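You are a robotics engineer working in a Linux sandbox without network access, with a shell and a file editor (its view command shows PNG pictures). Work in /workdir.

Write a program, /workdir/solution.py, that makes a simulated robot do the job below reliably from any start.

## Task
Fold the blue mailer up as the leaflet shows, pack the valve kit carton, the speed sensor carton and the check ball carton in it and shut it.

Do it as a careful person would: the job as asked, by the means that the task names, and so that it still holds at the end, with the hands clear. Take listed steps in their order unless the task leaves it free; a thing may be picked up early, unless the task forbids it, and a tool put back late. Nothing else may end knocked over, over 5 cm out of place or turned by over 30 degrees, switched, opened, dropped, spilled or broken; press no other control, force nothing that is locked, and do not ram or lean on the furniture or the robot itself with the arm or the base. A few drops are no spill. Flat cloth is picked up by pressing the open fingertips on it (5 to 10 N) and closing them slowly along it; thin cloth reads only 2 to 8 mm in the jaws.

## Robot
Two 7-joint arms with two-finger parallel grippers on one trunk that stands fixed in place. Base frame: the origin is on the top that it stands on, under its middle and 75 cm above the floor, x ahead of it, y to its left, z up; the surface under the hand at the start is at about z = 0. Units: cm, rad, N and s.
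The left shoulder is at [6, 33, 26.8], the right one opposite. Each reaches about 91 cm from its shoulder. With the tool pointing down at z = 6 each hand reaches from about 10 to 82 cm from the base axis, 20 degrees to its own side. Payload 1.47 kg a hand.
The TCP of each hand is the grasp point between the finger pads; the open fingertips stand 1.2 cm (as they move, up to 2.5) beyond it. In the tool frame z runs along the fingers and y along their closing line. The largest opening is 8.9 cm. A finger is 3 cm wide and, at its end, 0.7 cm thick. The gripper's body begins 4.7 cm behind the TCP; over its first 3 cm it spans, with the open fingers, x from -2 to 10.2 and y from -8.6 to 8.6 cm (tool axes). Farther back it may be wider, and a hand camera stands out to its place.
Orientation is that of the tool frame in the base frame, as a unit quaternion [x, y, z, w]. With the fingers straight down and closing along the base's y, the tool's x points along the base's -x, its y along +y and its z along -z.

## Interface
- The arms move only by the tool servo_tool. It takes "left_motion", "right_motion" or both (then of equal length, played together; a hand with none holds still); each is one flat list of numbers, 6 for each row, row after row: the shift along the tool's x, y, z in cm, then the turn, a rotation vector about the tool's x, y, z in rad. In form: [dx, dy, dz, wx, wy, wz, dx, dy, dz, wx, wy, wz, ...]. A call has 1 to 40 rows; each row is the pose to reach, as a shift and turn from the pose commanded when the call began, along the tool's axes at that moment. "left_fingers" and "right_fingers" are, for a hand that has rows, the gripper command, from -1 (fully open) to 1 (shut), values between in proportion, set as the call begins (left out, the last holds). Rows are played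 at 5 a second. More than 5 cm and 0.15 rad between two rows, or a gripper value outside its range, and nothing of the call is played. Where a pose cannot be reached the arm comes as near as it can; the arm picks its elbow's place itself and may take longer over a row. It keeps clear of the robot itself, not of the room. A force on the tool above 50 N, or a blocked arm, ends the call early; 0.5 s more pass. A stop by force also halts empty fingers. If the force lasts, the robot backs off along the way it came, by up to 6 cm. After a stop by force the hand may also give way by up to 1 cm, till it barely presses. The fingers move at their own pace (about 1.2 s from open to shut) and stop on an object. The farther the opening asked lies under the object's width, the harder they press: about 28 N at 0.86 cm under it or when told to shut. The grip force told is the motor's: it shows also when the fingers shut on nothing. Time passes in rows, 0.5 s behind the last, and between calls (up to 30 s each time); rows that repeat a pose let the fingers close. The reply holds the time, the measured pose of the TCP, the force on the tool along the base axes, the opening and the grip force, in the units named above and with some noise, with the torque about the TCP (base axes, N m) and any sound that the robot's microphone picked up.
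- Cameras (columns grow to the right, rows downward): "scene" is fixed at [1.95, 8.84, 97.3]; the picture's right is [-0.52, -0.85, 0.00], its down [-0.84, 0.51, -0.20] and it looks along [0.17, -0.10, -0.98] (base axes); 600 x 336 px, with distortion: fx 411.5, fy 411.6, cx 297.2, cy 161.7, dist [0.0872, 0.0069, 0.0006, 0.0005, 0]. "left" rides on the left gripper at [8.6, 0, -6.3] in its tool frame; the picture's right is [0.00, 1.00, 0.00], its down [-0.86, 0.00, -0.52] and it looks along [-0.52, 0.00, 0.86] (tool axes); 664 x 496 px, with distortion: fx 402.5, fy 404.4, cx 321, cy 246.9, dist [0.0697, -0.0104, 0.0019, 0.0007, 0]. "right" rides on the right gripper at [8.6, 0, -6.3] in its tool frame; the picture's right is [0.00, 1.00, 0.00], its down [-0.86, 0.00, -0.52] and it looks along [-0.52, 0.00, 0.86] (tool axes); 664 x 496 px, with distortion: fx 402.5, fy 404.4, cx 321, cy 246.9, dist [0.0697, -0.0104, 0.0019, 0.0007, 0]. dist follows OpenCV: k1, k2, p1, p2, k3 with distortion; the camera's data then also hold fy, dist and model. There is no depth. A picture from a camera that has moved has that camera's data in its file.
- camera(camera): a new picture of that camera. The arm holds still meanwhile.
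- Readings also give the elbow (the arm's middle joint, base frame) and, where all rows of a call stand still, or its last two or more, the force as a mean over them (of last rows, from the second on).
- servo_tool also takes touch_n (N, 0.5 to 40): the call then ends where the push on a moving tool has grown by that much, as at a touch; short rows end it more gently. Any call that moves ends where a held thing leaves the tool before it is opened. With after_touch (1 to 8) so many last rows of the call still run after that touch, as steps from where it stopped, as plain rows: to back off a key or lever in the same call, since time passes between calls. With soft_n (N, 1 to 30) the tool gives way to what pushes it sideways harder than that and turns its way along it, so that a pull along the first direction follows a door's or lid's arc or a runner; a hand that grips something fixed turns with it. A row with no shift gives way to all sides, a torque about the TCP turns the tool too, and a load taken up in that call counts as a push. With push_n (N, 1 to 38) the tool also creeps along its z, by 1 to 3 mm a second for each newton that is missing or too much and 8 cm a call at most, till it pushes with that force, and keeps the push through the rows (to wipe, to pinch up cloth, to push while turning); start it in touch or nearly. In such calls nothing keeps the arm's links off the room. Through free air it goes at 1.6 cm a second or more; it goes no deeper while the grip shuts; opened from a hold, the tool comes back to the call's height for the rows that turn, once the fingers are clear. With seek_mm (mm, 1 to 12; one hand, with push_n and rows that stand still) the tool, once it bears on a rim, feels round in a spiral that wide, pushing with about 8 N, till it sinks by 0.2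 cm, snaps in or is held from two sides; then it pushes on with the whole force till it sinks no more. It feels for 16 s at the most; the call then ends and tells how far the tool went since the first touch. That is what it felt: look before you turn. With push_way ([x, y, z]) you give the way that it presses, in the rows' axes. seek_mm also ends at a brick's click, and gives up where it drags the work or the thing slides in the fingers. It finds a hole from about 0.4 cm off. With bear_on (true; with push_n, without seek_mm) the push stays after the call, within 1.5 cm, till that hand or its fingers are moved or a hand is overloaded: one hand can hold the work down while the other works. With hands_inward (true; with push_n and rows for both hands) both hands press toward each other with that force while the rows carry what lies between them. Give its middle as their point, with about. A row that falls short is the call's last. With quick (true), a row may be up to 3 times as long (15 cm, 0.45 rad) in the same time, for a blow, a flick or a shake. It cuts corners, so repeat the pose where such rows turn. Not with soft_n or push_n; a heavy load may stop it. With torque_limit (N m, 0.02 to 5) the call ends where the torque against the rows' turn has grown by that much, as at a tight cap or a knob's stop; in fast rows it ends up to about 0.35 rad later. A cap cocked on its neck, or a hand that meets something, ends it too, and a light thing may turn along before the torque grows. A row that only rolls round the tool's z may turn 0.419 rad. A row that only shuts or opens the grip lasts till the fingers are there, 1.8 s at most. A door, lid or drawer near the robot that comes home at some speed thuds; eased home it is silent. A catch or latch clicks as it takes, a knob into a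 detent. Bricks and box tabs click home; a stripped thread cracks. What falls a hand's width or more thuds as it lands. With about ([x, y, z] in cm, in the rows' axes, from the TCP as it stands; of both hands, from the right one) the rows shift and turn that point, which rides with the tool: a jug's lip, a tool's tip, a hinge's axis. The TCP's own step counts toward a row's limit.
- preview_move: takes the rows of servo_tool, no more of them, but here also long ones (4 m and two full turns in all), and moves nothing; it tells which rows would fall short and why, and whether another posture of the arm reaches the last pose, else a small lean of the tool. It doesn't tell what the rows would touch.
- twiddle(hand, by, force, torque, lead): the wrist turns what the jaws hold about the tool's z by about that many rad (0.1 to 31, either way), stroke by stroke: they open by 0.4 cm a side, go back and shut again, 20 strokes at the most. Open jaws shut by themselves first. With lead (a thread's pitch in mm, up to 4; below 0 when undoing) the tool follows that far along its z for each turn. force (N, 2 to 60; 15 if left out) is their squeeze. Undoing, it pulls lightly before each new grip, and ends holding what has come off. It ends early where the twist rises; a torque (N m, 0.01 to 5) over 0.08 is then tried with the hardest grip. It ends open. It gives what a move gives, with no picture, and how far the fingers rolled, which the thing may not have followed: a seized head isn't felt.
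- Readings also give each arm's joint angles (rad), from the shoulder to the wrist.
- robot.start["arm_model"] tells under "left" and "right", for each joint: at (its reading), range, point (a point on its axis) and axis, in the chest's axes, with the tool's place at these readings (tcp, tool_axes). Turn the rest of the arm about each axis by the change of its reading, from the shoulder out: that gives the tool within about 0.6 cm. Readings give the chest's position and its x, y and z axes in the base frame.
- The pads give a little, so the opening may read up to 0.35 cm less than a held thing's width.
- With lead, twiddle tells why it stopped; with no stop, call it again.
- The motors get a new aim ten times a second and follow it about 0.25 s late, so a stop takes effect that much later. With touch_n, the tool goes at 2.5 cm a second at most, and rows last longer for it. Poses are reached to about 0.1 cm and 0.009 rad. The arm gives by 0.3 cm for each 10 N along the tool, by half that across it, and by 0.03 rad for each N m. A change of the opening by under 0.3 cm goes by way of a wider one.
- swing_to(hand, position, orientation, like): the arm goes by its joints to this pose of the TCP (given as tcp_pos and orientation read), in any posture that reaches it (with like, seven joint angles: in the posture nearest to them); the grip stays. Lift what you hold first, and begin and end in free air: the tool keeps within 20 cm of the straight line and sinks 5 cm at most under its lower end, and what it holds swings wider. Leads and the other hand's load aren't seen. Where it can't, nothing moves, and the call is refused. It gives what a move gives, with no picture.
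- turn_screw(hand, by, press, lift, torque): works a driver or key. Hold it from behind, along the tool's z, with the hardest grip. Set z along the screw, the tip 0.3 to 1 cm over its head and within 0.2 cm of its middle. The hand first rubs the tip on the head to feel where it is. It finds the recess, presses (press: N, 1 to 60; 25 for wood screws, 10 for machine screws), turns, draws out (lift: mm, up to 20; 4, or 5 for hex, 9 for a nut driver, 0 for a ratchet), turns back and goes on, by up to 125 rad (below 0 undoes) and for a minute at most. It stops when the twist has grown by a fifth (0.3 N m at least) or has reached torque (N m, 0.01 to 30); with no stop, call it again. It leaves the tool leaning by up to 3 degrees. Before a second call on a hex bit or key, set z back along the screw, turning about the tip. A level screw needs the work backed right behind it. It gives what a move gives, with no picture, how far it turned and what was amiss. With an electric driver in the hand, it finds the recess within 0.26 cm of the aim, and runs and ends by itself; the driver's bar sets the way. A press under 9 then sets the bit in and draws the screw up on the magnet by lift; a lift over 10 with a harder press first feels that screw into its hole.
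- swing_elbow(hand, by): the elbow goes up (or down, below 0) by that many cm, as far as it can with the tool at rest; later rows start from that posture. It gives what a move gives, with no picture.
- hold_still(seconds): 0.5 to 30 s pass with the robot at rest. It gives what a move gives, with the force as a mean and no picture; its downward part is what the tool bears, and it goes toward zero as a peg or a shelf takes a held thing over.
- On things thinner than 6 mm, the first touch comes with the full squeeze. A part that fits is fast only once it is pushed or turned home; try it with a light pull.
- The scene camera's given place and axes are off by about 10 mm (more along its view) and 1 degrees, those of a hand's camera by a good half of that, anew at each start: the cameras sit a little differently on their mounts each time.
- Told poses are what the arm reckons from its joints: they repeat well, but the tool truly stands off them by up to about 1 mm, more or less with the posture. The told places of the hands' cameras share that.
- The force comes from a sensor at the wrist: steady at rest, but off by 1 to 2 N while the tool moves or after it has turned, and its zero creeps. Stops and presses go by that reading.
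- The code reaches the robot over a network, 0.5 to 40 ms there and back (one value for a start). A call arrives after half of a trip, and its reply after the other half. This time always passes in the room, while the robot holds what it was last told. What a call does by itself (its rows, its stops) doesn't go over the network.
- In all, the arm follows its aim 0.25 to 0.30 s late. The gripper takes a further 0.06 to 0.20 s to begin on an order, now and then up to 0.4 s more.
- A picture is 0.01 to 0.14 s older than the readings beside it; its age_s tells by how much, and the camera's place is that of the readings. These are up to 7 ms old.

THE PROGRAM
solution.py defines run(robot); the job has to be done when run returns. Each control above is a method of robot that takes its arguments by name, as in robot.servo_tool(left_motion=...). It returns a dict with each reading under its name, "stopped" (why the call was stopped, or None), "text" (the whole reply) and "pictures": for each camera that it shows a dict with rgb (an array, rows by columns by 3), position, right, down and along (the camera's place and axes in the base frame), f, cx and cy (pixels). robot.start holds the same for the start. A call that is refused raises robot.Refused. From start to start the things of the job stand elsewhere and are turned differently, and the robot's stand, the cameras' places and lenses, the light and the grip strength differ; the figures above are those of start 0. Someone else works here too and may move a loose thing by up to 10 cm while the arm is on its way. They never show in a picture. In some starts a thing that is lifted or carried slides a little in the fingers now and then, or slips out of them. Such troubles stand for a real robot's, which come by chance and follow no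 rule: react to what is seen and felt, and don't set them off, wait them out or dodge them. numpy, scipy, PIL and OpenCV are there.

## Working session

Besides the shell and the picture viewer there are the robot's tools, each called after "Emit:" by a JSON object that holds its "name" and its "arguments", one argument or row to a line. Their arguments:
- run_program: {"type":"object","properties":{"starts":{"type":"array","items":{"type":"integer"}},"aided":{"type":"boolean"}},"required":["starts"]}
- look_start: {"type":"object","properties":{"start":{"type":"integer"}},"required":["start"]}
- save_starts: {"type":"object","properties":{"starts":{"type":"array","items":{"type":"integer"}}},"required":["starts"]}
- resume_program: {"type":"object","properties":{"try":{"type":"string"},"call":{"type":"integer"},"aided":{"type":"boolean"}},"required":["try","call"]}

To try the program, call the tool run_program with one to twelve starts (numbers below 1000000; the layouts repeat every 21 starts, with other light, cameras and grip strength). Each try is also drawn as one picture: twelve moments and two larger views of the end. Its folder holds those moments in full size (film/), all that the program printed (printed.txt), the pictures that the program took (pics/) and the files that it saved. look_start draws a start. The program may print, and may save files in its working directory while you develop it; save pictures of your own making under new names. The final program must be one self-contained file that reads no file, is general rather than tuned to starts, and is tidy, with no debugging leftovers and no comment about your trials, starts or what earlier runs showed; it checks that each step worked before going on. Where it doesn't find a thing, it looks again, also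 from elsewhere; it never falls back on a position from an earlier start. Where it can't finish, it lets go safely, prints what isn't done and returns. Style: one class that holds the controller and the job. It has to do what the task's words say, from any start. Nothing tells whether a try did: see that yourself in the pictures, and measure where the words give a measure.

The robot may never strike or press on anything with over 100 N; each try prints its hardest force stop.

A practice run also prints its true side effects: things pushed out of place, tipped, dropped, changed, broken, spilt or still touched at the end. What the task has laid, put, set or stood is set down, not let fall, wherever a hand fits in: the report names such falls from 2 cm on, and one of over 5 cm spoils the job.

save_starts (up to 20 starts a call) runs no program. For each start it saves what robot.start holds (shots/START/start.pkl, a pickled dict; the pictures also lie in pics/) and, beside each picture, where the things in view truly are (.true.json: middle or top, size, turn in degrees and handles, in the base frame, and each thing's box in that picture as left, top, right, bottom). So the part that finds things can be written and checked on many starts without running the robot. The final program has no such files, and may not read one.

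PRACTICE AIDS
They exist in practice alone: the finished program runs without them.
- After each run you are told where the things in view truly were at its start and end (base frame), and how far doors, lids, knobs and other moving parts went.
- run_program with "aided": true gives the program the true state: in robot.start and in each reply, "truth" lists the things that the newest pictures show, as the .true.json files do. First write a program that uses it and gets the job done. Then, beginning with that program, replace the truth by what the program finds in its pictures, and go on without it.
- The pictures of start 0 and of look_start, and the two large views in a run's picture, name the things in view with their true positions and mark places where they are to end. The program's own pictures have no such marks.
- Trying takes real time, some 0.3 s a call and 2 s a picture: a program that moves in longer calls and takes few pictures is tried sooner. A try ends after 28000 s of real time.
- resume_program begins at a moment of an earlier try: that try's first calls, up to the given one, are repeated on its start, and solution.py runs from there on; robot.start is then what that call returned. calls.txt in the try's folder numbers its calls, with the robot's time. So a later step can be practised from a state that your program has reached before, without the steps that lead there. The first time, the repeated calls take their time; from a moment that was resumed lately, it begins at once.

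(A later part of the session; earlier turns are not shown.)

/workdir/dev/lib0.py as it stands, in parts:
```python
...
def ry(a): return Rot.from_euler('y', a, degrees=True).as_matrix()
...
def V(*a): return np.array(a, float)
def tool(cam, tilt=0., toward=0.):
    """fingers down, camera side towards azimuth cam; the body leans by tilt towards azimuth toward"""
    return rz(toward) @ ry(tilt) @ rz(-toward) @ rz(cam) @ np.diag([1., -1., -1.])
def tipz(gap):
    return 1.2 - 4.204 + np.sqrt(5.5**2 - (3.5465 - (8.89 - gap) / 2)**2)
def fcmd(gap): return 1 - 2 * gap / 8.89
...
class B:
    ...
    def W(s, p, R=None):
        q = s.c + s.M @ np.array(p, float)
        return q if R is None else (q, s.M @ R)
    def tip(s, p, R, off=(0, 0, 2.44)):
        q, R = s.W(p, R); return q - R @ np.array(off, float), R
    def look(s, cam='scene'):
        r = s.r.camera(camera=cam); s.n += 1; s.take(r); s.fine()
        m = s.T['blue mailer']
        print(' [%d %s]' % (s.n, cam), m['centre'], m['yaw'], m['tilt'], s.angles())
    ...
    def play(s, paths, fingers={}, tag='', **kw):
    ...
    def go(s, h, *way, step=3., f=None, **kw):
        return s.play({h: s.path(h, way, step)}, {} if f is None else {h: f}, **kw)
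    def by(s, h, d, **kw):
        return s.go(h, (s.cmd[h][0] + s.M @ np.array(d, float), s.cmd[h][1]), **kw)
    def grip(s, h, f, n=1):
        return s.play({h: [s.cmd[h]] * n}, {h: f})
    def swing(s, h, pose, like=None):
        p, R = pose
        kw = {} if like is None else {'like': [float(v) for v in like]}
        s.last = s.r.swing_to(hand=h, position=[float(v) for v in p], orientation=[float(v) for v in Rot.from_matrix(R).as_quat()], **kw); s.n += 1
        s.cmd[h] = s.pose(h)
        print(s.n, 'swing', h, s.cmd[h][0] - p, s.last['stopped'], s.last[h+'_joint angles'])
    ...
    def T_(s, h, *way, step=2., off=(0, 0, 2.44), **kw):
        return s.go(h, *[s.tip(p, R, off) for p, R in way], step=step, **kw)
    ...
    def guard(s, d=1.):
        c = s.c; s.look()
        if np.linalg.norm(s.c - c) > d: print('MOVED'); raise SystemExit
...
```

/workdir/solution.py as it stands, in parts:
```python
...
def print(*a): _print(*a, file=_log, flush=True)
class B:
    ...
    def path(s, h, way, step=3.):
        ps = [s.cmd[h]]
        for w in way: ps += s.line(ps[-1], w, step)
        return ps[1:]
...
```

```bash
cd /workdir; cat runs/049_start0/log.txt | cut -c1-230; sed -n '/^def run/,$p' runs/049_start0/solution.py; python3 - <<'EOF'
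import json
t=json.load(open('shots/0/pics/000_scene.true.json')) if __import__('os').path.exists('shots/0/pics/000_scene.true.json') else None
print(json.dumps(t)[:5000])
EOF
ls shots/0 shots/0/pics
```

```text
 [1 scene] [29.0, 4.9, 0.2] -91.0 0 front 90, back 74, Rfront ear 81, Router 21, Rback ear 73
 [2 right] [29.0, 4.9, 0.2] -91.0 0 
rest 21.79501976158386
   J [ 0.73 -0.26  0.18  2.92  0.1   0.48  2.38] [ 0.65 -0.47 -0.24  3.07 -0.34  0.46 -2.39]
4 up r tip [  0.07 -22.2    7.87] err [0.07 0.03 0.1 ] F [ 0.13 -2.5   2.8 ] gap 5.8 
 [5 scene] [28.9, 5.0, 0.2] -90.0 0 Rinner 6, Rwall top 6, Router 39, Rfront ear 85
6 up r tip [ -0.   -12.99  11.78] err [ 0.    0.07 -0.01] F [ 0.4 -0.5  0.4] gap 5.75 
 [7 scene] [29.0, 4.9, 0.2] -90.0 0 Router 88, Rback ear 89, Rfront ear 89
8 over r tip [ 0.05 -9.12 10.25] err [0.06 0.07 0.07] F [ 0.41 -1.3   1.4 ] gap 5.75 
 [9 scene] [29.0, 4.9, 0.2] -90.0 0 Rinner 14, Rwall top 32, Router 90, Rback ear 92, flap 4
10 over r tip [ 0.06 -7.78  7.22] err [0.06 0.05 0.1 ] F [ 0.8  -0.39  2.9 ] gap 5.75 
 [11 scene] [29.0, 4.9, 0.2] -90.0 0 Rwall top 61, Rinner 26, Rback ear 97
 [12 right] [29.0, 4.9, 0.2] -90.0 0 Lback ear 74
13 down r tip [ 0.09 -7.28  5.4 ] err [0.1  0.02 0.09] F [-0.2 -0.1  3.3] gap 5.85 
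 [14 scene] [29.0, 4.9, 0.2] -90.0 0 Rwall top 64, Rinner 46
 [15 right] [29.0, 4.9, 0.2] -90.0 0 
   J [ 0.73 -0.26  0.18  2.92  0.1   0.48  2.38] [ 0.93 -0.04  0.03  2.61 -0.16  0.52 -2.05]
16 down r tip [ 0.14 -7.12  4.65] err [0.14 0.08 0.14] F [0.6 0.1 3. ] gap 5.85 
 [17 scene] [29.0, 4.9, 0.2] -90.0 0 Rinner 58, Rwall top 61
 [20 scene] [29.0, 4.9, 0.2] -90.0 0 Rinner 64
21 down r tip [ 0.03 -7.35  3.99] err [0.04 1.65 2.78] F [ 0.1 -0.5  0.2] gap 4.4 stopped in row 3 (right hand): the held thing left the tool; the comma
 [22 scene] [29.0, 4.9, 0.3] -90.0 1 Rinner 76, Rwall top 56, front 91
 [23 right] [29.0, 4.9, 0.3] -90.0 1 
25 shut r tip [ 0.3  -8.32  2.34] err [ 0.02 -0.04 -0.01] F [ 1.53 -6.19  0.8 ] gap 1.88 
 [26 scene] [29.0, 5.1, 0.2] -90.0 0 Rinner 117, Rwall top 50
 [27 right] [29.0, 5.1, 0.2] -90.0 0 
 [29 scene] [29.0, 5.0, 0.2] -90.0 0 Rinner 107, Rwall top 44
def run(robot):
    b = B(robot); b.look(); 
    b.side('right')
    b.grip('right', fcmd(3), 4); b.look()
{"time_s": 0.0, "things": [{"name": "blue mailer", "centre": [13.0, -0.9, 0.2], "size": [18.6, 10.8, 0.3], "yaw": -92.0, "tilt": 0, "foot_top_z": [0.0, 0.3], "box": [267, 143, 356, 219]}, {"name": "valve kit carton", "centre": [23.6, 23.8, 0.9], "size": [7.2, 3.6, 1.7], "yaw": -110.0, "tilt": 0, "foot_top_z": [0.0, 1.7], "box": [183, 184, 217, 206]}, {"name": "blue mailer inside", "top": [13.4, -0.9, 0.3], "size": [14.2, 8.1], "yaw": -92.0}, {"name": "speed sensor carton", "centre": [32.5, -20.9, 0.9], "size": [6.6, 3.8, 1.8], "yaw": 63.0, "tilt": 0, "foot_top_z": [0.0, 1.8], "box": [326, 65, 353, 84]}, {"name": "check ball carton", "centre": [23.1, -22.9, 0.8], "size": [4.8, 3.4, 1.6], "yaw": 168.0, "tilt": 0, "foot_top_z": [0.0, 1.6], "box": [356, 90, 376, 113]}, {"name": "leaflet", "centre":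 [51.6, 3.6, 13.3], "size": [42.0, 19.3, 26.5], "yaw": -95.0, "tilt": 0, "foot_top_z": [0.0, 26.5], "box": [90, -17, 308, 129]}, {"name": "blue mailer left lid wing", "centre": [30.3, 9.1, 0.2], "handles": [[31.4, 11.3, 0.2]], "moves": "turns", "axis": [1.0, -0.03, 0.0], "pivot": [30.0, 6.8, 0.2], "now": 0.0, "shut_open": [90.0, 0.0], "box": [225, 122, 258, 157]}, {"name": "blue mailer tuck flap", "centre": [38.0, -1.7, 0.2], "handles": [[40.0, -1.8, 0.2]], "moves": "turns", "axis": [-0.03, -1.0, 0.0], "pivot": [35.1, -1.6, 0.2], "now": 0.0, "shut_open": [90.0, 0.0], "box": [234, 75, 295, 119]}, {"name": "blue mailer lid", "centre": [29.9, -1.4, 0.2], "moves": "turns", "axis": [-0.03, -1.0, 0.0], "pivot": [24.7, -1.3, 0.2], "now": 0.0, "shut_open": [90.0, 0.0], "box": [239, 90, 317, 156]}, {"name": "blue mailer left back ear", "centre": [21.8, 10.2, 0.2], "handles": [[21.4, 12.0, 0.2]], "moves": "turns", "axis": [1.0, -0.03, 0.0], "pivot": [21.9, 7.8, 0.2], "now": -0.0, "shut_open": [90.0, 0.0], "box": [241, 158, 267, 188]}, {"name": "blue mailer back wall", "centre": [21.6, -1.2, 0.2], "moves": "turns", "axis": [-0.03, -1.0, 0.0], "pivot": [18.4, -1.1, 0.2], "now": -0.0, "shut_open": [90.0, 0.0], "box": [256, 123, 332, 179]}, {"name": "blue mailer right lid wing", "centre": [29.6, -11.9, 0.2], "handles": [[30.6, -14.3, 0.2]], "moves": "turns", "axis": [-1.0, 0.03, 0.0], "pivot": [29.5, -9.6, 0.2], "now": 0.0, "shut_open": [90.0, 0.0], "box": [298, 88, 326, 123]}, {"name": "blue mailer right back ear", "centre": [21.0, -12.5, 0.2], "handles": [[20.6, -14.3, 0.2]], "moves": "turns", "axis": [-1.0, 0.03, 0.0], "pivot": [21.3, -10.2, 0.2], "now": -0.0, "shut_open": [90.0, 0.0], "box": [320, 119, 348, 143]}, {"name": "blue mailer left outer wall", "centre": [13.4, 11.6, 0.2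], "moves": "turns", "axis": [1.0, -0.03, 0.0], "pivot": [13.3, 8.4, 0.2], "now": 0.0, "shut_open": [90.0, 0.0], "box": [244, 180, 288, 234]}, {"name": "blue mailer left wall top", "centre": [13.5, 15.1, 0.2], "moves": "turns", "axis": [1.0, -0.03, 0.0], "pivot": [13.5, 14.7, 0.2], "now": -0.0, "shut_open": [90.0, 0.0], "box": [242, 193, 265, 233]}, {"name": "blue mailer left inner wall", "centre": [13.6, 18.5, 0.2], "handles": [[13.7, 20.8, 0.2]], "moves": "turns", "axis": [1.0, -0.03, 0.0], "pivot": [13.5, 15.4, 0.2], "now": -0.0, "shut_open": [90.0, 0.0], "box": [220, 195, 261, 245]}]}
shots/0:
pics
start.pkl

shots/0/pics:
000_left.json
000_left.png
000_left.true.json
000_right.json
000_right.png
000_right.true.json
000_scene.json
000_scene.png
000_scene.true.json
```

View /workdir/runs/049_start0/film.png

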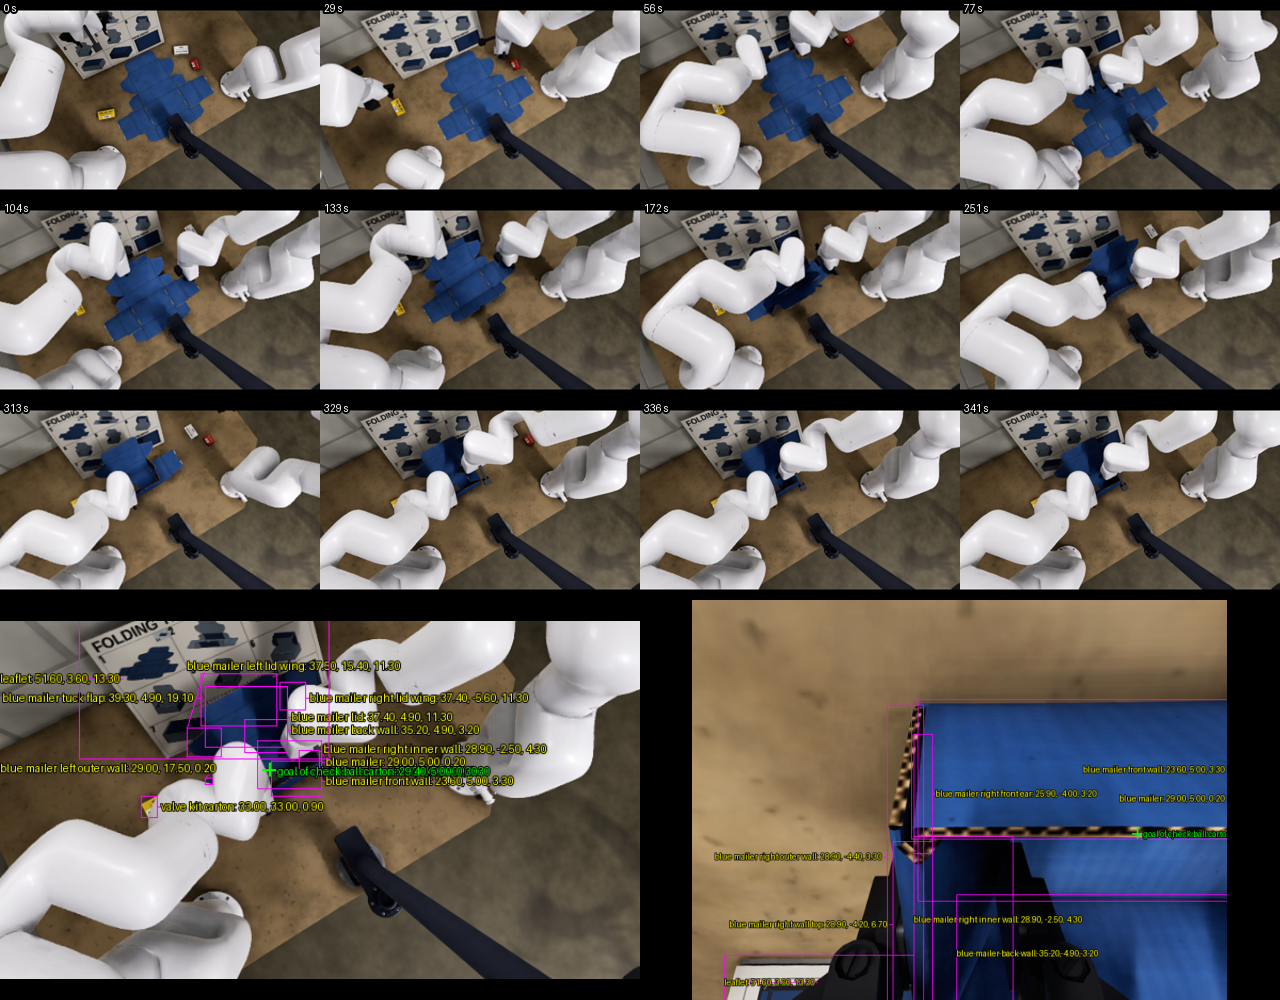

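```bash
cd /workdir; tail -8 runs/049_start0/calls.txt | cut -c1-200; dev/x <<'EOF'
def run(robot):
    b = B(robot); b.look(); b.loud=0
    b.grip('right', fcmd(3.2), 3)
    b.grip('left', fcmd(3), 3); b.by('left', [0, 0, 8])
    R = tool(90)
    b.T_('left', ([-3, 8, 25], R), ([11, 6.5, 25], R), ([11, 6.5, 19], R), f=-1, step=3, off=(0,0,1.2)); b.look()
    b.T_('left', ([3, 6.5, 20], R), ([1, 6.5, 20], R), step=1, off=(0,0,1.2)); b.look()
    b.T_('left', ([-1.5, 6.5, 19.5], R), step=1, off=(0,0,1.2)); b.look(); b.look('right')
    b.grip('right', 1, 6); b.by('right', [0,0,0], tag='pinch'); b.look(); b.look('right')
    b.grip('right', fcmd(3), 4); b.look()
EOF
```

```text
181 336.6 s camera
182 336.7 s camera
183 337.9 s servo_tool
184 339.4 s servo_tool
185 339.5 s camera
186 339.5 s camera
187 341.3 s servo_tool
188 341.3 s camera
```

Emit:
{"name": "resume_program", "arguments": {
  "try": "runs/049_start0",
  "call": 186,
  "aided": true
}}

```text
start 0: the program ran to its end; ended at 358 s after 17 calls; force stops 0; side effects: parts mailer flap is still touched; parts mailer right side is still touched; parts mailer right inner is still touched; picture: runs/052_start0/film.png
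truly, at the start (base frame, cm): blue mailer middle [13.0, -0.9, 0.2], turned -92.0 degrees; valve kit carton middle [23.6, 23.8, 0.9], turned -110.0 degrees; blue mailer inside top [13.4, -0.9, 0.3], turned -92.0 degrees; speed sensor carton middle [32.5, -20.9, 0.9], turned 63.0 degrees; check ball carton middle [23.1, -22.9, 0.8], turned 168.0 degrees; leaflet middle [51.6, 3.6, 13.3], turned -95.0 degrees; blue mailer left lid wing middle [30.3, 9.1, 0.2], turned to 0.0 degrees (shut 90.0, open 0.0); blue mailer tuck flap middle [38.0, -1.7, 0.2], turned to 0.0 degrees (shut 90.0, open 0.0); blue mailer lid middle [29.9, -1.4, 0.2], turned to 0.0 degrees (shut 90.0, open 0.0); blue mailer left back ear middle [21.8, 10.2, 0.2], turned to -0.0 degrees (shut 90.0, open 0.0); blue mailer back wall middle [21.6, -1.2, 0.2], turned to -0.0 degrees (shut 90.0, open 0.0); blue mailer right lid wing middle [29.6, -11.9, 0.2], turned to 0.0 degrees (shut 90.0, open 0.0); blue mailer right back ear middle [21.0, -12.5, 0.2], turned to -0.0 degrees (shut 90.0, open 0.0); blue mailer left outer wall middle [13.4, 11.6, 0.2], turned to 0.0 degrees (shut 90.0, open 0.0); blue mailer left wall top middle [13.5, 15.1, 0.2], turned to -0.0 degrees (shut 90.0, open 0.0); blue mailer left inner wall middle [13.6, 18.5, 0.2], turned to -0.0 degrees (shut 90.0, open 0.0)
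truly, at the end (base frame, cm): blue mailer middle [27.6, 4.9, 0.3], turned -82.0 degrees; valve kit carton middle [33.0, 33.0, 0.9], turned 179.0 degrees; blue mailer inside top [28.0, 4.9, 0.4], turned -82.0 degrees; blue mailer right inner wall middle [28.5, -2.6, 4.3], turned to 107.8 degrees (shut 90.0, open 0.0); blue mailer right wall top middle [28.7, -4.2, 6.8], turned to 46.9 degrees (shut 90.0, open 0.0); blue mailer right outer wall middle [28.8, -4.4, 3.5], turned to 89.3 degrees (shut 90.0, open 0.0); blue mailer right front ear middle [25.8, -4.5, 3.2], turned to 89.4 degrees (shut 90.0, open 0.0); blue mailer tuck flap middle [31.7, 5.4, 19.5], turned to 16.4 degrees (shut 90.0, open 0.0); blue mailer front wall middle [22.2, 4.1, 3.3], turned to 90.1 degrees (shut 90.0, open 0.0); blue mailer back wall middle [33.6, 5.7, 3.5], turned to 76.9 degrees (shut 90.0, open 0.0); blue mailer lid middle [33.5, 5.7, 11.8], turned to 19.6 degrees (shut 90.0, open 0.0); blue mailer left back ear middle [30.1, 15.0, 3.8], turned to 73.5 degrees (shut 90.0, open 0.0); blue mailer left front ear middle [23.2, 13.9, 3.2], turned to 77.8 degrees (shut 90.0, open 0.0); blue mailer left outer wall middle [25.9, 17.3, 0.3], turned to 0.3 degrees (shut 90.0, open 0.0); blue mailer left wall top middle [25.5, 20.7, 0.3], turned to -0.0 degrees (shut 90.0, open 0.0); leaflet middle [51.6, 3.6, 13.3], turned -95.0 degrees
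truly, parts that move: blue mailer left lid wing turns from 90 (shut) to 0 (open) degrees: 0 at the start, -0.2 to 0 on the way, -0.2 at the end; blue mailer tuck flap turns from 90 (shut) to 0 (open) degrees: 0 at the start, 0 to 22.6 on the way, 16.4 at the end; blue mailer lid turns from 90 (shut) to 0 (open) degrees: 0 at the start, 0 to 23.2 on the way, 19.6 at the end; blue mailer left back ear turns from 90 (shut) to 0 (open) degrees: -0 at the start, -0 to 73.5 on the way, 73.5 at the end; blue mailer back wall turns from 90 (shut) to 0 (open) degrees: -0 at the start, -0 to 76.9 on the way, 76.9 at the end; blue mailer right lid wing turns from 90 (shut) to 0 (open) degrees: 0 at the start, -0.1 to 0 on the way, -0.1 at the end; blue mailer right back ear turns from 90 (shut) to 0 (open) degrees: -0 at the start, -0 to -0 on the way, -0 at the end; blue mailer left outer wall turns from 90 (shut) to 0 (open) degrees: 0 at the start, 0 to 0.3 on the way, 0.3 at the end
```

```bash
cd /workdir; dev/l "cut -c1-230"; tail -1 $(ls -d runs/*|tail -1)/calls.txt
```

```text
/workdir/runs/052_start0
12:15:10
 [1 scene] [29.0, 5.1, 0.2] -90.0 0 Rinner 117, Router 90, Rwall top 50, Rfront ear 90, Lfront ear 78, front 90, Lback ear 74, back 74, flap 4
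 [6 scene] [29.0, 4.9, 0.2] -90.0 0 Rinner 106, Rwall top 44
 [8 scene] [28.4, 5.0, 0.4] -87.0 2 flap 13, lid 12
 [10 scene] [28.1, 5.0, 0.4] -84.0 3 Rwall top 45, flap 17, lid 23
 [11 right] [28.1, 5.0, 0.4] -84.0 3 
13 pinch r tip [ 0.11 -8.19  2.67] err [-0.15  0.31  0.34] F [-2.65 -3.24  6.2 ] gap 1.95 
 [14 scene] [28.5, 5.4, 0.5] -87.0 3 Rinner 117, Rwall top 50, flap 23, back 76
 [15 right] [28.5, 5.4, 0.5] -87.0 3 
 [17 scene] [27.6, 4.9, 0.3] -82.0 1 Rinner 108, Rwall top 47, flap 16, lid 20
203 357.6 s camera
```

```bash
cd /workdir; cat >> dev/lib0.py <<'EOF'
    def take_ears(s, h, u=.4):
        sg = 1 if h == 'left' else -1
        R = tool(180, 6, 180)
        s.T_(h, ([u, 9 * sg, 9], R), ([u, 9 * sg, 1.7], R), f=fcmd(5)); s.grip(h, 1, 5); s.by(h, [0, 0, 0], tag='pinch'); s.guard()
        s.by(h, [0, 0, -1.3], step=.15, tag='down'); s.guard(); s.look(h)
    def on(s, h, *way, **kw):
        for k in range(3):
            if not s.go(h, *way, **kw)['stopped']: break
    def side(s, h, t0=21, g=5.8):
        sg = 1 if h == 'left' else -1
        R = tool(180, 6, 180)
        def at(w, z, g=g): return s.tip([0, sg * (w + g / 2), z], R, (0, 0, tipz(g)))
        def up(a): t = np.radians(a); return at(10 + 13 * np.cos(t) + .15 * np.sin(t), max(.6, 13 * np.sin(t) - np.interp(a, [30, 70], [1.5, 1.2])))
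        def over(a, r=4.6):
            t = np.radians(a); return at(10 - .68 * np.sin(t / 2) - r * np.sin(t) + .15 * np.cos(t), 6.5 + .68 * np.cos(t / 2) + r * np.cos(t) + .15 * np.sin(t))
        z = 13 * np.sin(np.radians(t0)) - 1.3; w = 10 + 13 * np.cos(np.radians(t0))
        s.go(h, at(w + 1.5, z + 3), at(w + 1.5, z), f=fcmd(g))
        s.go(h, at(w + .2, z), *[up(a) for a in np.arange(t0 + 3, 91, 5)], up(90), tag='up', step=1); s.guard()
        s.go(h, *[over(a) for a in range(10, 91, 10)], tag='over'); s.guard()
        s.go(h, at(4.6, 6), at(4.4, 5.3), at(4.3, 4.5), step=.5, tag='down'); s.guard(); s.look(h)
        s.go(h, at(5.05, 4.5, 4.3), f=fcmd(4.3)); s.grip(h, fcmd(4.3), 2); s.guard()
        s.on(h, at(5.2, 2.6, 4.3), step=.5); s.on(h, at(6, 1.5, 4.3), step=.5); s.on(h, at(6.85, 1.2, 4.3), step=.5, tag='down'); s.guard(); s.look(h)
        s.go(h, at(8.5, 1.2, 1), f=1); s.play({h: [s.cmd[h]] * 5}, tag='shut'); s.guard(); s.look(h)
EOF
dev/x <<'EOF'
def run(robot):
    b = B(robot); b.look()
    b.grip('left', fcmd(3), 3); b.by('left', [0, 0, 8]); b.T_('left', ([-3, 9, 12], tool(90)))
    b.swing('left', b.tip([-1,9,12], tool(180,6,180)), like=[.7,.3,0,2.3,0,.5,-2.3]); b.look()
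    b.take_ears('left')
    b.side('right')
    b.grip('right', fcmd(3), 4); b.look()
EOF
```

```text
(no output)
```

Emit:
{"name": "resume_program", "arguments": {
  "try": "runs/048_start0",
  "call": 159,
  "aided": true
}}

```text
start 0: the program ran to its end; ended at 363 s after 36 calls; force stops 1, the hardest at 50 N; side effects: parts mailer left front ear is still touched; parts mailer left back ear is still touched; picture: runs/053_start0/film.png
truly, at the start (base frame, cm): blue mailer middle [13.0, -0.9, 0.2], turned -92.0 degrees; valve kit carton middle [23.6, 23.8, 0.9], turned -110.0 degrees; blue mailer inside top [13.4, -0.9, 0.3], turned -92.0 degrees; speed sensor carton middle [32.5, -20.9, 0.9], turned 63.0 degrees; check ball carton middle [23.1, -22.9, 0.8], turned 168.0 degrees; leaflet middle [51.6, 3.6, 13.3], turned -95.0 degrees; blue mailer left lid wing middle [30.3, 9.1, 0.2], turned to 0.0 degrees (shut 90.0, open 0.0); blue mailer tuck flap middle [38.0, -1.7, 0.2], turned to 0.0 degrees (shut 90.0, open 0.0); blue mailer lid middle [29.9, -1.4, 0.2], turned to 0.0 degrees (shut 90.0, open 0.0); blue mailer left back ear middle [21.8, 10.2, 0.2], turned to -0.0 degrees (shut 90.0, open 0.0); blue mailer back wall middle [21.6, -1.2, 0.2], turned to -0.0 degrees (shut 90.0, open 0.0); blue mailer right lid wing middle [29.6, -11.9, 0.2], turned to 0.0 degrees (shut 90.0, open 0.0); blue mailer right back ear middle [21.0, -12.5, 0.2], turned to -0.0 degrees (shut 90.0, open 0.0); blue mailer left outer wall middle [13.4, 11.6, 0.2], turned to 0.0 degrees (shut 90.0, open 0.0); blue mailer left wall top middle [13.5, 15.1, 0.2], turned to -0.0 degrees (shut 90.0, open 0.0); blue mailer left inner wall middle [13.6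, 18.5, 0.2], turned to -0.0 degrees (shut 90.0, open 0.0)
truly, at the end (base frame, cm): blue mailer middle [29.1, 5.1, 0.2], turned -90.0 degrees; blue mailer inside top [29.5, 5.1, 0.3], turned -90.0 degrees; blue mailer right front ear middle [26.2, -4.1, 3.1], turned to 84.9 degrees (shut 90.0, open 0.0); blue mailer left front ear middle [26.3, 14.1, 3.1], turned to 89.7 degrees (shut 90.0, open 0.0); blue mailer left back ear middle [32.1, 14.1, 3.1], turned to 89.8 degrees (shut 90.0, open 0.0); blue mailer right back ear middle [32.0, -4.1, 3.1], turned to 86.3 degrees (shut 90.0, open 0.0); blue mailer left outer wall middle [29.2, 17.6, 0.2], turned to 0.1 degrees (shut 90.0, open 0.0); blue mailer right outer wall middle [29.1, -7.4, 0.7], turned to 9.6 degrees (shut 90.0, open 0.0); blue mailer right wall top middle [29.1, -10.8, 1.3], turned to 0.9 degrees (shut 90.0, open 0.0); blue mailer left wall top middle [29.2, 21.1, 0.2], turned to 0.0 degrees (shut 90.0, open 0.0); blue mailer front wall middle [23.9, 5.1, 3.3], turned to 92.1 degrees (shut 90.0, open 0.0); blue mailer right inner wall middle [29.0, -14.2, 1.9], turned to 0.7 degrees (shut 90.0, open 0.0); blue mailer back wall middle [34.4, 5.0, 3.3], turned to 92.4 degrees (shut 90.0, open 0.0); blue mailer left inner wall middle [29.3, 24.5, 0.2], turned to 0.0 degrees (shut 90.0, open 0.0); blue mailer lid middle [34.1, 5.0, 11.7], turned to -0.0 degrees (shut 90.0, open 0.0); blue mailer tuck flap middle [33.5, 5.1, 19.7], turned to 4.2 degrees (shut 90.0, open 0.0)
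truly, parts that move: blue mailer left lid wing turns from 90 (shut) to 0 (open) degrees: 0 at the start, -0.4 to 0 on the way, -0.4 at the end; blue mailer tuck flap turns from 90 (shut) to 0 (open) degrees: 0 at the start, 0 to 4.2 on the way, 4.2 at the end; blue mailer lid turns from 90 (shut) to 0 (open) degrees: 0 at the start, -0.1 to 0.6 on the way, -0 at the end; blue mailer left back ear turns from 90 (shut) to 0 (open) degrees: -0 at the start, -0 to 90.8 on the way, 89.8 at the end; blue mailer back wall turns from 90 (shut) to 0 (open) degrees: -0 at the start, -0 to 92.5 on the way, 92.4 at the end; blue mailer right lid wing turns from 90 (shut) to 0 (open) degrees: 0 at the start, -0.1 to 0 on the way, -0.1 at the end; blue mailer right back ear turns from 90 (shut) to 0 (open) degrees: -0 at the start, -0 to 89.9 on the way, 86.3 at the end; blue mailer left outer wall turns from 90 (shut) to 0 (open) degrees: 0 at the start, 0 to 0.3 on the way, 0.1 at the end
```

```bash
cd /workdir; dev/l "cut -c1-230"; tail -1 $(ls -d runs/*|tail -1)/calls.txt
```

```text
/workdir/runs/053_start0
12:18:41
 [1 scene] [29.0, 4.9, 0.2] -91.0 0 Lfront ear 78, front 90, Lback ear 74, back 74, Rfront ear 81
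5 swing left [ 0.02 -0.04  0.02] None [0.819, -0.585, -0.059, 2.84, -0.147, 0.817, -2.288]
 [6 scene] [29.0, 4.9, 0.2] -91.0 0 flap 4, Router 21
9 pinch l tip [0.36 8.96 1.75] err [-0.03 -0.03  0.05] F [ 0.9  -0.19  1.9 ] gap 0.33 
 [10 scene] [28.9, 4.9, 0.2] -91.0 0 Lfront ear 89, Lback ear 89
11 down l tip [0.38 8.91 1.19] err [-0.06 -0.12  0.79] F [-5.66  2.78 21.3 ] gap 0.33 
 [12 scene] [28.9, 4.9, 0.2] -91.0 0 front 93, back 80, Rfront ear 77
 [13 left] [28.9, 4.9, 0.2] -91.0 0 
15 up r tip [  0.03 -12.98  11.84] err [0.03 0.07 0.04] F [0.2 0.2 0.8] gap 5.8 
 [16 scene] [28.9, 4.8, 0.2] -91.0 0 Rback ear 73, Router 1
17 over r tip [-0.01 -7.79  7.19] err [-0.01  0.02  0.06] F [0.3  0.11 0.7 ] gap 5.8 
 [18 scene] [29.0, 4.8, 0.2] -91.0 0 
19 down r tip [-0.03 -7.25  5.  ] err [-0.04 -0.03  0.45] F [-5.9  -5.22 13.3 ] gap 6.05 
 [20 scene] [29.0, 4.8, 0.2] -91.0 0 Rback ear 77, back 82
 [21 right] [29.0, 4.8, 0.2] -91.0 0 
 [24 scene] [29.0, 4.9, 0.2] -91.0 0 Rfront ear 81, Rback ear 80
28 down r tip [ 0.07 -9.05  1.14] err [ 0.07 -0.06 -0.09] F [0.1 0.1 0.7] gap 4.53 
 [29 scene] [29.2, 5.1, 0.2] -90.0 0 Rfront ear 85, Rback ear 86, Router 10, back 92
 [30 right] [29.2, 5.1, 0.2] -90.0 0 
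32 shut r tip [ 0.03 -9.01  1.18] err [ 0.03 -0.01 -0.06] F [0.3 0.1 0.6] gap 0.33 
 [33 scene] [29.2, 5.1, 0.2] -90.0 0 Rfront ear 90, Rback ear 90
 [34 right] [29.2, 5.1, 0.2] -90.0 0 
 [36 scene] [29.1, 5.1, 0.2] -90.0 0 Rfront ear 85, Rback ear 86
195 363.4 s camera
```

```bash
cd /workdir; cat >> dev/lib0.py <<'EOF'
    def take_ears(s, h, u=.4):
        sg = 1 if h == 'left' else -1
        R = tool(180, 6, 180)
        s.T_(h, ([u, 9 * sg, 9], R), ([u, 9 * sg, 1.9], R), f=fcmd(5)); s.grip(h, 1, 5); s.by(h, [0, 0, 0], tag='pinch'); s.guard()
    def atw(s, h, w, z, g):
        sg = 1 if h == 'left' else -1
        return s.tip([0, sg * (w + g / 2), z], tool(180, 6, 180), (0, 0, tipz(g)))
    def plough(s, h, t0=21, g=5.8):
        at = lambda w, z: s.atw(h, w, z, g)
        def up(a): t = np.radians(a); return at(10 + 13 * np.cos(t) + .15 * np.sin(t), max(.6, 13 * np.sin(t) - np.interp(a, [30, 70], [1.5, 1.2])))
        z = 13 * np.sin(np.radians(t0)) - 1.3; w = 10 + 13 * np.cos(np.radians(t0))
        s.go(h, at(w + 1.5, z + 3), at(w + 1.5, z), f=fcmd(g))
        s.go(h, at(w + .2, z), *[up(a) for a in np.arange(t0 + 3, 91, 5)], up(90), tag='up', step=1); s.guard()
        if s.T[h + ' outer wall']['now'] < 70: raise SystemExit
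    def tuck(s, h, g=5.8):
        at = lambda w, z, g=g: s.atw(h, w, z, g)
        def over(a, r=4.6):
            t = np.radians(a); return at(10 - .68 * np.sin(t / 2) - r * np.sin(t) + .15 * np.cos(t), 6.5 + .68 * np.cos(t / 2) + r * np.cos(t) + .15 * np.sin(t))
        s.go(h, *[over(a) for a in range(10, 91, 10)], tag='over'); s.guard()
        s.go(h, at(4.6, 6), at(4.4, 5.3), at(4.3, 4.5), step=.5, tag='down'); s.guard(); s.look(h)
        s.go(h, at(5.05, 4.5, 4.3), f=fcmd(4.3)); s.grip(h, fcmd(4.3), 2); s.guard()
        s.on(h, at(5.2, 2.6, 4.3), step=.5); s.on(h, at(6, 1.5, 4.3), step=.5); s.on(h, at(6.85, 1.2, 4.3), step=.5, tag='down'); s.guard(); s.look(h)
        s.go(h, at(8.5, 1.2, 1), f=1); s.play({h: [s.cmd[h]] * 5}, tag='shut'); s.guard(); s.look(h)
EOF
dev/x <<'EOF'
def run(robot):
    b = B(robot); b.look(); h='left'
    b.by(h, [0, 0, .1], tag='start')
    b.plough('right')
    b.grip(h, fcmd(.1), 6); b.by(h, [0,0,0], tag='light'); print(b.last['left_finger_force']); b.look()
    for k in range(3):
        b.by(h, [0, 0, -.5], step=.15, tag='down'); b.look()
    b.grip(h, 1, 4); b.look()
    if b.T['back wall']['now'] < 86: return
    b.tuck('right')
    b.grip('right', fcmd(3), 4); b.look()
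EOF
```

```text
(no output)
```

Emit:
{"name": "resume_program", "arguments": {
  "try": "runs/053_start0",
  "call": 168,
  "aided": true
}}

```text
start 0: the program ran to its end; ended at 353 s after 16 calls; force stops 0; side effects: parts mailer left front ear is still touched; parts mailer left back ear is still touched; parts mailer right inner is still touched; picture: runs/054_start0/film.png
truly, at the start (base frame, cm): blue mailer middle [13.0, -0.9, 0.2], turned -92.0 degrees; valve kit carton middle [23.6, 23.8, 0.9], turned -110.0 degrees; blue mailer inside top [13.4, -0.9, 0.3], turned -92.0 degrees; speed sensor carton middle [32.5, -20.9, 0.9], turned 63.0 degrees; check ball carton middle [23.1, -22.9, 0.8], turned 168.0 degrees; leaflet middle [51.6, 3.6, 13.3], turned -95.0 degrees; blue mailer left lid wing middle [30.3, 9.1, 0.2], turned to 0.0 degrees (shut 90.0, open 0.0); blue mailer tuck flap middle [38.0, -1.7, 0.2], turned to 0.0 degrees (shut 90.0, open 0.0); blue mailer lid middle [29.9, -1.4, 0.2], turned to 0.0 degrees (shut 90.0, open 0.0); blue mailer left back ear middle [21.8, 10.2, 0.2], turned to -0.0 degrees (shut 90.0, open 0.0); blue mailer back wall middle [21.6, -1.2, 0.2], turned to -0.0 degrees (shut 90.0, open 0.0); blue mailer right lid wing middle [29.6, -11.9, 0.2], turned to 0.0 degrees (shut 90.0, open 0.0); blue mailer right back ear middle [21.0, -12.5, 0.2], turned to -0.0 degrees (shut 90.0, open 0.0); blue mailer left outer wall middle [13.4, 11.6, 0.2], turned to 0.0 degrees (shut 90.0, open 0.0); blue mailer left wall top middle [13.5, 15.1, 0.2], turned to -0.0 degrees (shut 90.0, open 0.0); blue mailer left inner wall middle [13.6, 18.5, 0.2], turned to -0.0 degrees (shut 90.0, open 0.0)
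truly, at the end (base frame, cm): blue mailer middle [28.9, 4.9, 0.2], turned -91.0 degrees; blue mailer inside top [29.3, 4.9, 0.3], turned -91.0 degrees; speed sensor carton middle [37.9, -29.9, 0.9], turned 0.0 degrees; check ball carton middle [30.1, -34.9, 0.8], turned -180.0 degrees; blue mailer left front ear middle [26.2, 13.9, 3.1], turned to 91.2 degrees (shut 90.0, open 0.0); blue mailer left back ear middle [32.6, 13.8, 3.5], turned to 91.2 degrees (shut 90.0, open 0.0); blue mailer left outer wall middle [29.2, 17.4, 0.2], turned to 0.5 degrees (shut 90.0, open 0.0); blue mailer right inner wall middle [28.7, -4.1, 10.2], turned to 5.1 degrees (shut 90.0, open 0.0); blue mailer right lid wing middle [35.6, -5.7, 11.6], turned to -0.1 degrees (shut 90.0, open 0.0); blue mailer right wall top middle [28.7, -4.6, 6.8], turned to 5.7 degrees (shut 90.0, open 0.0); blue mailer front wall middle [23.7, 5.0, 3.3], turned to 92.6 degrees (shut 90.0, open 0.0); blue mailer back wall middle [34.8, 4.8, 3.3], turned to 82.1 degrees (shut 90.0, open 0.0); blue mailer left lid wing middle [36.1, 15.3, 11.6], turned to -0.2 degrees (shut 90.0, open 0.0); blue mailer left inner wall middle [29.4, 24.3, 0.2], turned to -0.0 degrees (shut 90.0, open 0.0); blue mailer right outer wall middle [28.7, -4.5, 3.3], turned to 87.9 degrees (shut 90.0, open 0.0); blue mailer right back ear middle [32.2, -4.2, 3.5], turned to 89.1 degrees (shut 90.0, open 0.0)
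truly, parts that move: blue mailer left lid wing turns from 90 (shut) to 0 (open) degrees: 0 at the start, -0.2 to 0 on the way, -0.2 at the end; blue mailer tuck flap turns from 90 (shut) to 0 (open) degrees: 0 at the start, 0 to 4.2 on the way, 4.2 at the end; blue mailer lid turns from 90 (shut) to 0 (open) degrees: 0 at the start, 0 to 0.6 on the way, 0.6 at the end; blue mailer left back ear turns from 90 (shut) to 0 (open) degrees: -0 at the start, -0 to 91.4 on the way, 91.2 at the end; blue mailer back wall turns from 90 (shut) to 0 (open) degrees: -0 at the start, -0 to 82.1 on the way, 82.1 at the end; blue mailer right lid wing turns from 90 (shut) to 0 (open) degrees: 0 at the start, -0.1 to 0 on the way, -0.1 at the end; blue mailer right back ear turns from 90 (shut) to 0 (open) degrees: -0 at the start, -0 to 89.1 on the way, 89.1 at the end; blue mailer left outer wall turns from 90 (shut) to 0 (open) degrees: 0 at the start, 0 to 0.5 on the way, 0.5 at the end
```

```bash
cd /workdir; dev/l "cut -c1-230"; tail -1 $(ls -d runs/*|tail -1)/calls.txt
```

```text
/workdir/runs/054_start0
12:21:21
 [1 scene] [28.9, 4.9, 0.2] -91.0 0 Lfront ear 89, Lback ear 89, front 88, back 73, Router 21
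2 start l tip [0.37 9.03 1.73] err [-0.02  0.02 -0.1 ] F [0.1 0.2 0.1] gap 0.33 
4 up r tip [  0.02 -13.02  11.81] err [0.03 0.04 0.01] F [ 0.21 -0.5   0.3 ] gap 5.8 
 [5 scene] [28.9, 5.0, 0.2] -91.0 0 Rinner 6, Rwall top 6, Router 87, Rback ear 88
7 light l tip [0.36 8.93 1.74] err [-0.    0.03 -0.09] F [ 0.28  1.01 -0.5 ] gap 0.33 
25.3
 [8 scene] [28.9, 5.0, 0.2] -91.0 0 
9 down l tip [0.38 8.84 1.74] err [ 0.02 -0.07  0.41] F [-3.76  2.41 10.  ] gap 0.33 
 [10 scene] [28.9, 4.9, 0.2] -91.0 0 Lfront ear 92, Lback ear 91
11 down l tip [0.42 8.89 1.37] err [ 0.04 -0.03  0.54] F [-4.78  3.49 14.9 ] gap 0.33 
 [12 scene] [28.9, 4.9, 0.2] -91.0 0 front 92, back 78, Rfront ear 89
13 down l tip [0.37 8.86 1.12] err [-0.01 -0.07  0.79] F [-5.87  7.47 22.6 ] gap 0.33 
 [14 scene] [28.9, 4.9, 0.2] -91.0 0 back 80
 [16 scene] [28.9, 4.9, 0.2] -91.0 0 back 82
184 353.2 s camera
```

```bash
cd /workdir; dev/x <<'EOF'
def run(robot):
    b = B(robot); b.look(); h='left'
    b.cmd[h] = (b.cmd[h][0] - V(0,0,.7), b.cmd[h][1])
    b.tuck('right')
    b.grip('right', fcmd(3), 4); b.look()
EOF
```

```text
(no output)
```

Emit:
{"name": "resume_program", "arguments": {
  "try": "runs/054_start0",
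  "call": 184,
  "aided": true
}}

```text
start 0: the program ran to its end; ended at 377 s after 21 calls; force stops 0; side effects: parts mailer left front ear is still touched; parts mailer left back ear is still touched; parts mailer right side is still touched; parts mailer right inner is still touched; picture: runs/055_start0/film.png
truly, at the start (base frame, cm): blue mailer middle [13.0, -0.9, 0.2], turned -92.0 degrees; valve kit carton middle [23.6, 23.8, 0.9], turned -110.0 degrees; blue mailer inside top [13.4, -0.9, 0.3], turned -92.0 degrees; speed sensor carton middle [32.5, -20.9, 0.9], turned 63.0 degrees; check ball carton middle [23.1, -22.9, 0.8], turned 168.0 degrees; leaflet middle [51.6, 3.6, 13.3], turned -95.0 degrees; blue mailer left lid wing middle [30.3, 9.1, 0.2], turned to 0.0 degrees (shut 90.0, open 0.0); blue mailer tuck flap middle [38.0, -1.7, 0.2], turned to 0.0 degrees (shut 90.0, open 0.0); blue mailer lid middle [29.9, -1.4, 0.2], turned to 0.0 degrees (shut 90.0, open 0.0); blue mailer left back ear middle [21.8, 10.2, 0.2], turned to -0.0 degrees (shut 90.0, open 0.0); blue mailer back wall middle [21.6, -1.2, 0.2], turned to -0.0 degrees (shut 90.0, open 0.0); blue mailer right lid wing middle [29.6, -11.9, 0.2], turned to 0.0 degrees (shut 90.0, open 0.0); blue mailer right back ear middle [21.0, -12.5, 0.2], turned to -0.0 degrees (shut 90.0, open 0.0); blue mailer left outer wall middle [13.4, 11.6, 0.2], turned to 0.0 degrees (shut 90.0, open 0.0); blue mailer left wall top middle [13.5, 15.1, 0.2], turned to -0.0 degrees (shut 90.0, open 0.0); blue mailer left inner wall middle [13.6, 18.5, 0.2], turned to -0.0 degrees (shut 90.0, open 0.0)
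truly, at the end (base frame, cm): blue mailer middle [29.0, 4.5, 0.2], turned -91.0 degrees; blue mailer inside top [29.4, 4.5, 0.3], turned -91.0 degrees; blue mailer right outer wall middle [28.8, -5.0, 3.3], turned to 88.0 degrees (shut 90.0, open 0.0); blue mailer right inner wall middle [28.9, -2.1, 4.5], turned to 45.7 degrees (shut 90.0, open 0.0); blue mailer right wall top middle [28.8, -4.7, 6.5], turned to 87.4 degrees (shut 90.0, open 0.0); blue mailer right front ear middle [25.8, -4.5, 3.1], turned to 89.4 degrees (shut 90.0, open 0.0); blue mailer left front ear middle [26.3, 13.6, 3.1], turned to 88.5 degrees (shut 90.0, open 0.0); blue mailer left back ear middle [32.7, 13.4, 3.5], turned to 88.4 degrees (shut 90.0, open 0.0); blue mailer left outer wall middle [29.4, 17.0, 0.2], turned to 0.5 degrees (shut 90.0, open 0.0); blue mailer left wall top middle [29.4, 20.4, 0.3], turned to -0.0 degrees (shut 90.0, open 0.0); blue mailer front wall middle [23.7, 4.6, 3.3], turned to 91.2 degrees (shut 90.0, open 0.0); blue mailer back wall middle [34.8, 4.3, 3.3], turned to 82.8 degrees (shut 90.0, open 0.0); blue mailer right lid wing middle [35.6, -6.2, 11.6], turned to -0.1 degrees (shut 90.0, open 0.0); blue mailer left inner wall middle [29.5, 23.9, 0.3], turned to -0.0 degrees (shut 90.0, open 0.0); blue mailer left lid wing middle [36.1, 14.8, 11.7], turned to -0.2 degrees (shut 90.0, open 0.0); blue mailer lid middle [35.8, 4.3, 11.6], turned to 0.6 degrees (shut 90.0, open 0.0)
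truly, parts that move: blue mailer left lid wing turns from 90 (shut) to 0 (open) degrees: 0 at the start, -0.2 to 0 on the way, -0.2 at the end; blue mailer tuck flap turns from 90 (shut) to 0 (open) degrees: 0 at the start, 0 to 0 on the way, 0 at the end; blue mailer lid turns from 90 (shut) to 0 (open) degrees: 0 at the start, 0 to 0.6 on the way, 0.6 at the end; blue mailer left back ear turns from 90 (shut) to 0 (open) degrees: -0 at the start, -0 to 91.5 on the way, 88.4 at the end; blue mailer back wall turns from 90 (shut) to 0 (open) degrees: -0 at the start, -0 to 82.8 on the way, 82.8 at the end; blue mailer right lid wing turns from 90 (shut) to 0 (open) degrees: 0 at the start, -0.1 to 0 on the way, -0.1 at the end; blue mailer right back ear turns from 90 (shut) to 0 (open) degrees: -0 at the start, -0 to 89.8 on the way, 89.2 at the end; blue mailer left outer wall turns from 90 (shut) to 0 (open) degrees: 0 at the start, 0 to 0.5 on the way, 0.5 at the end
```

```bash
cd /workdir; dev/l "cut -c1-230"; tail -1 $(ls -d runs/*|tail -1)/calls.txt; python3 dev/m.py - 3 0.7 hand
```

```text
/workdir/runs/055_start0
12:24:15
 [1 scene] [28.9, 4.9, 0.2] -91.0 0 Lfront ear 91, Lback ear 91, Rinner 5, Rwall top 6, front 93, back 82, Router 88
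2 over r tip [-0.01 -7.78  7.25] err [-0.01  0.03  0.11] F [ 0.22 -0.7   2.9 ] gap 5.85 
 [3 scene] [28.9, 4.9, 0.2] -91.0 0 Rwall top 68, Rinner 18, Router 90, Rfront ear 90, Rback ear 90
4 down r tip [ 0.15 -6.96  4.88] err [0.14 0.23 0.31] F [1.37 1.03 6.2 ] gap 6.12 
 [5 scene] [29.0, 4.9, 0.2] -91.0 0 Rinner 20, Rwall top 73, Router 89
 [6 right] [29.0, 4.9, 0.2] -91.0 0 
 [9 scene] [29.0, 4.9, 0.2] -91.0 0 Rwall top 71
12 down r tip [ 0.02 -8.11  1.9 ] err [0.01 0.87 0.64] F [-0.37 -1.01  4.4 ] gap 4.75 stopped in row 2 (right hand): the held thing left the tool; the comma
13 down r tip [ 0.16 -8.6   1.54] err [0.14 0.39 0.27] F [0.57 5.22 4.7 ] gap 4.85 
 [14 scene] [29.0, 4.5, 0.2] -92.0 0 Rinner 38, Rwall top 88, Lfront ear 89, Lback ear 89
 [15 right] [29.0, 4.5, 0.2] -92.0 0 
17 shut r tip [ 0.16 -8.54  1.57] err [0.17 0.44 0.22] F [1.53 5.65 5.1 ] gap 4.47 
 [18 scene] [29.0, 4.2, 0.2] -92.0 0 Rinner 47, Lfront ear 87, Lback ear 87
 [19 right] [29.0, 4.2, 0.2] -92.0 0 
 [21 scene] [29.0, 4.5, 0.2] -91.0 0 
205 377.0 s camera
runs/055_start0 11 (1392, 347)
```

View /workdir/tmp/m.png

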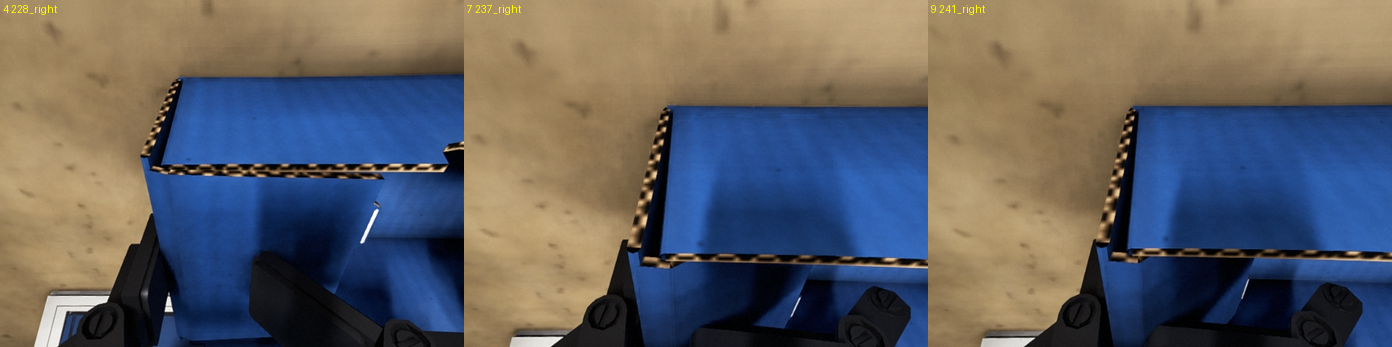

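```bash
cd /workdir; cat >> dev/lib0.py <<'EOF'
    def pitch(s, h, a, u=-5.4):
        p, R = s.cmd[h]; o = s.W([u, 0, .15])
        def at(a):
            Q = s.M @ ry(a) @ s.M.T; return o + Q @ (p - o), Q @ R
        s.play({h: [at(t) for t in np.linspace(0, a, 6)[1:]]}, tag='pitch'); s.guard()
EOF
dev/x <<'EOF'
def run(robot):
    b = B(robot); b.look(); h='left'
    b.pitch(h, -14)
    b.grip('left', fcmd(3), 3); b.by('left', [-1.5, 0, 8]); b.T_('left', ([-3, 9, 12], tool(90)))
    b.swing('left', b.tip([-1,9,12], tool(180,6,180)), like=[.7,.3,0,2.3,0,.5,-2.3]); b.look()
    b.take_ears('left')
    b.plough('right')
    for k in range(5):
        b.by(h, [0, 0, -.25], step=.15, tag='down'); b.look()
        if b.T['back wall']['now'] > 84 or b.T['front wall']['now'] > 87.5: break
    b.tuck('right')
    b.grip('right', fcmd(3), 4); b.look()
EOF
```

```text
(no output)
```

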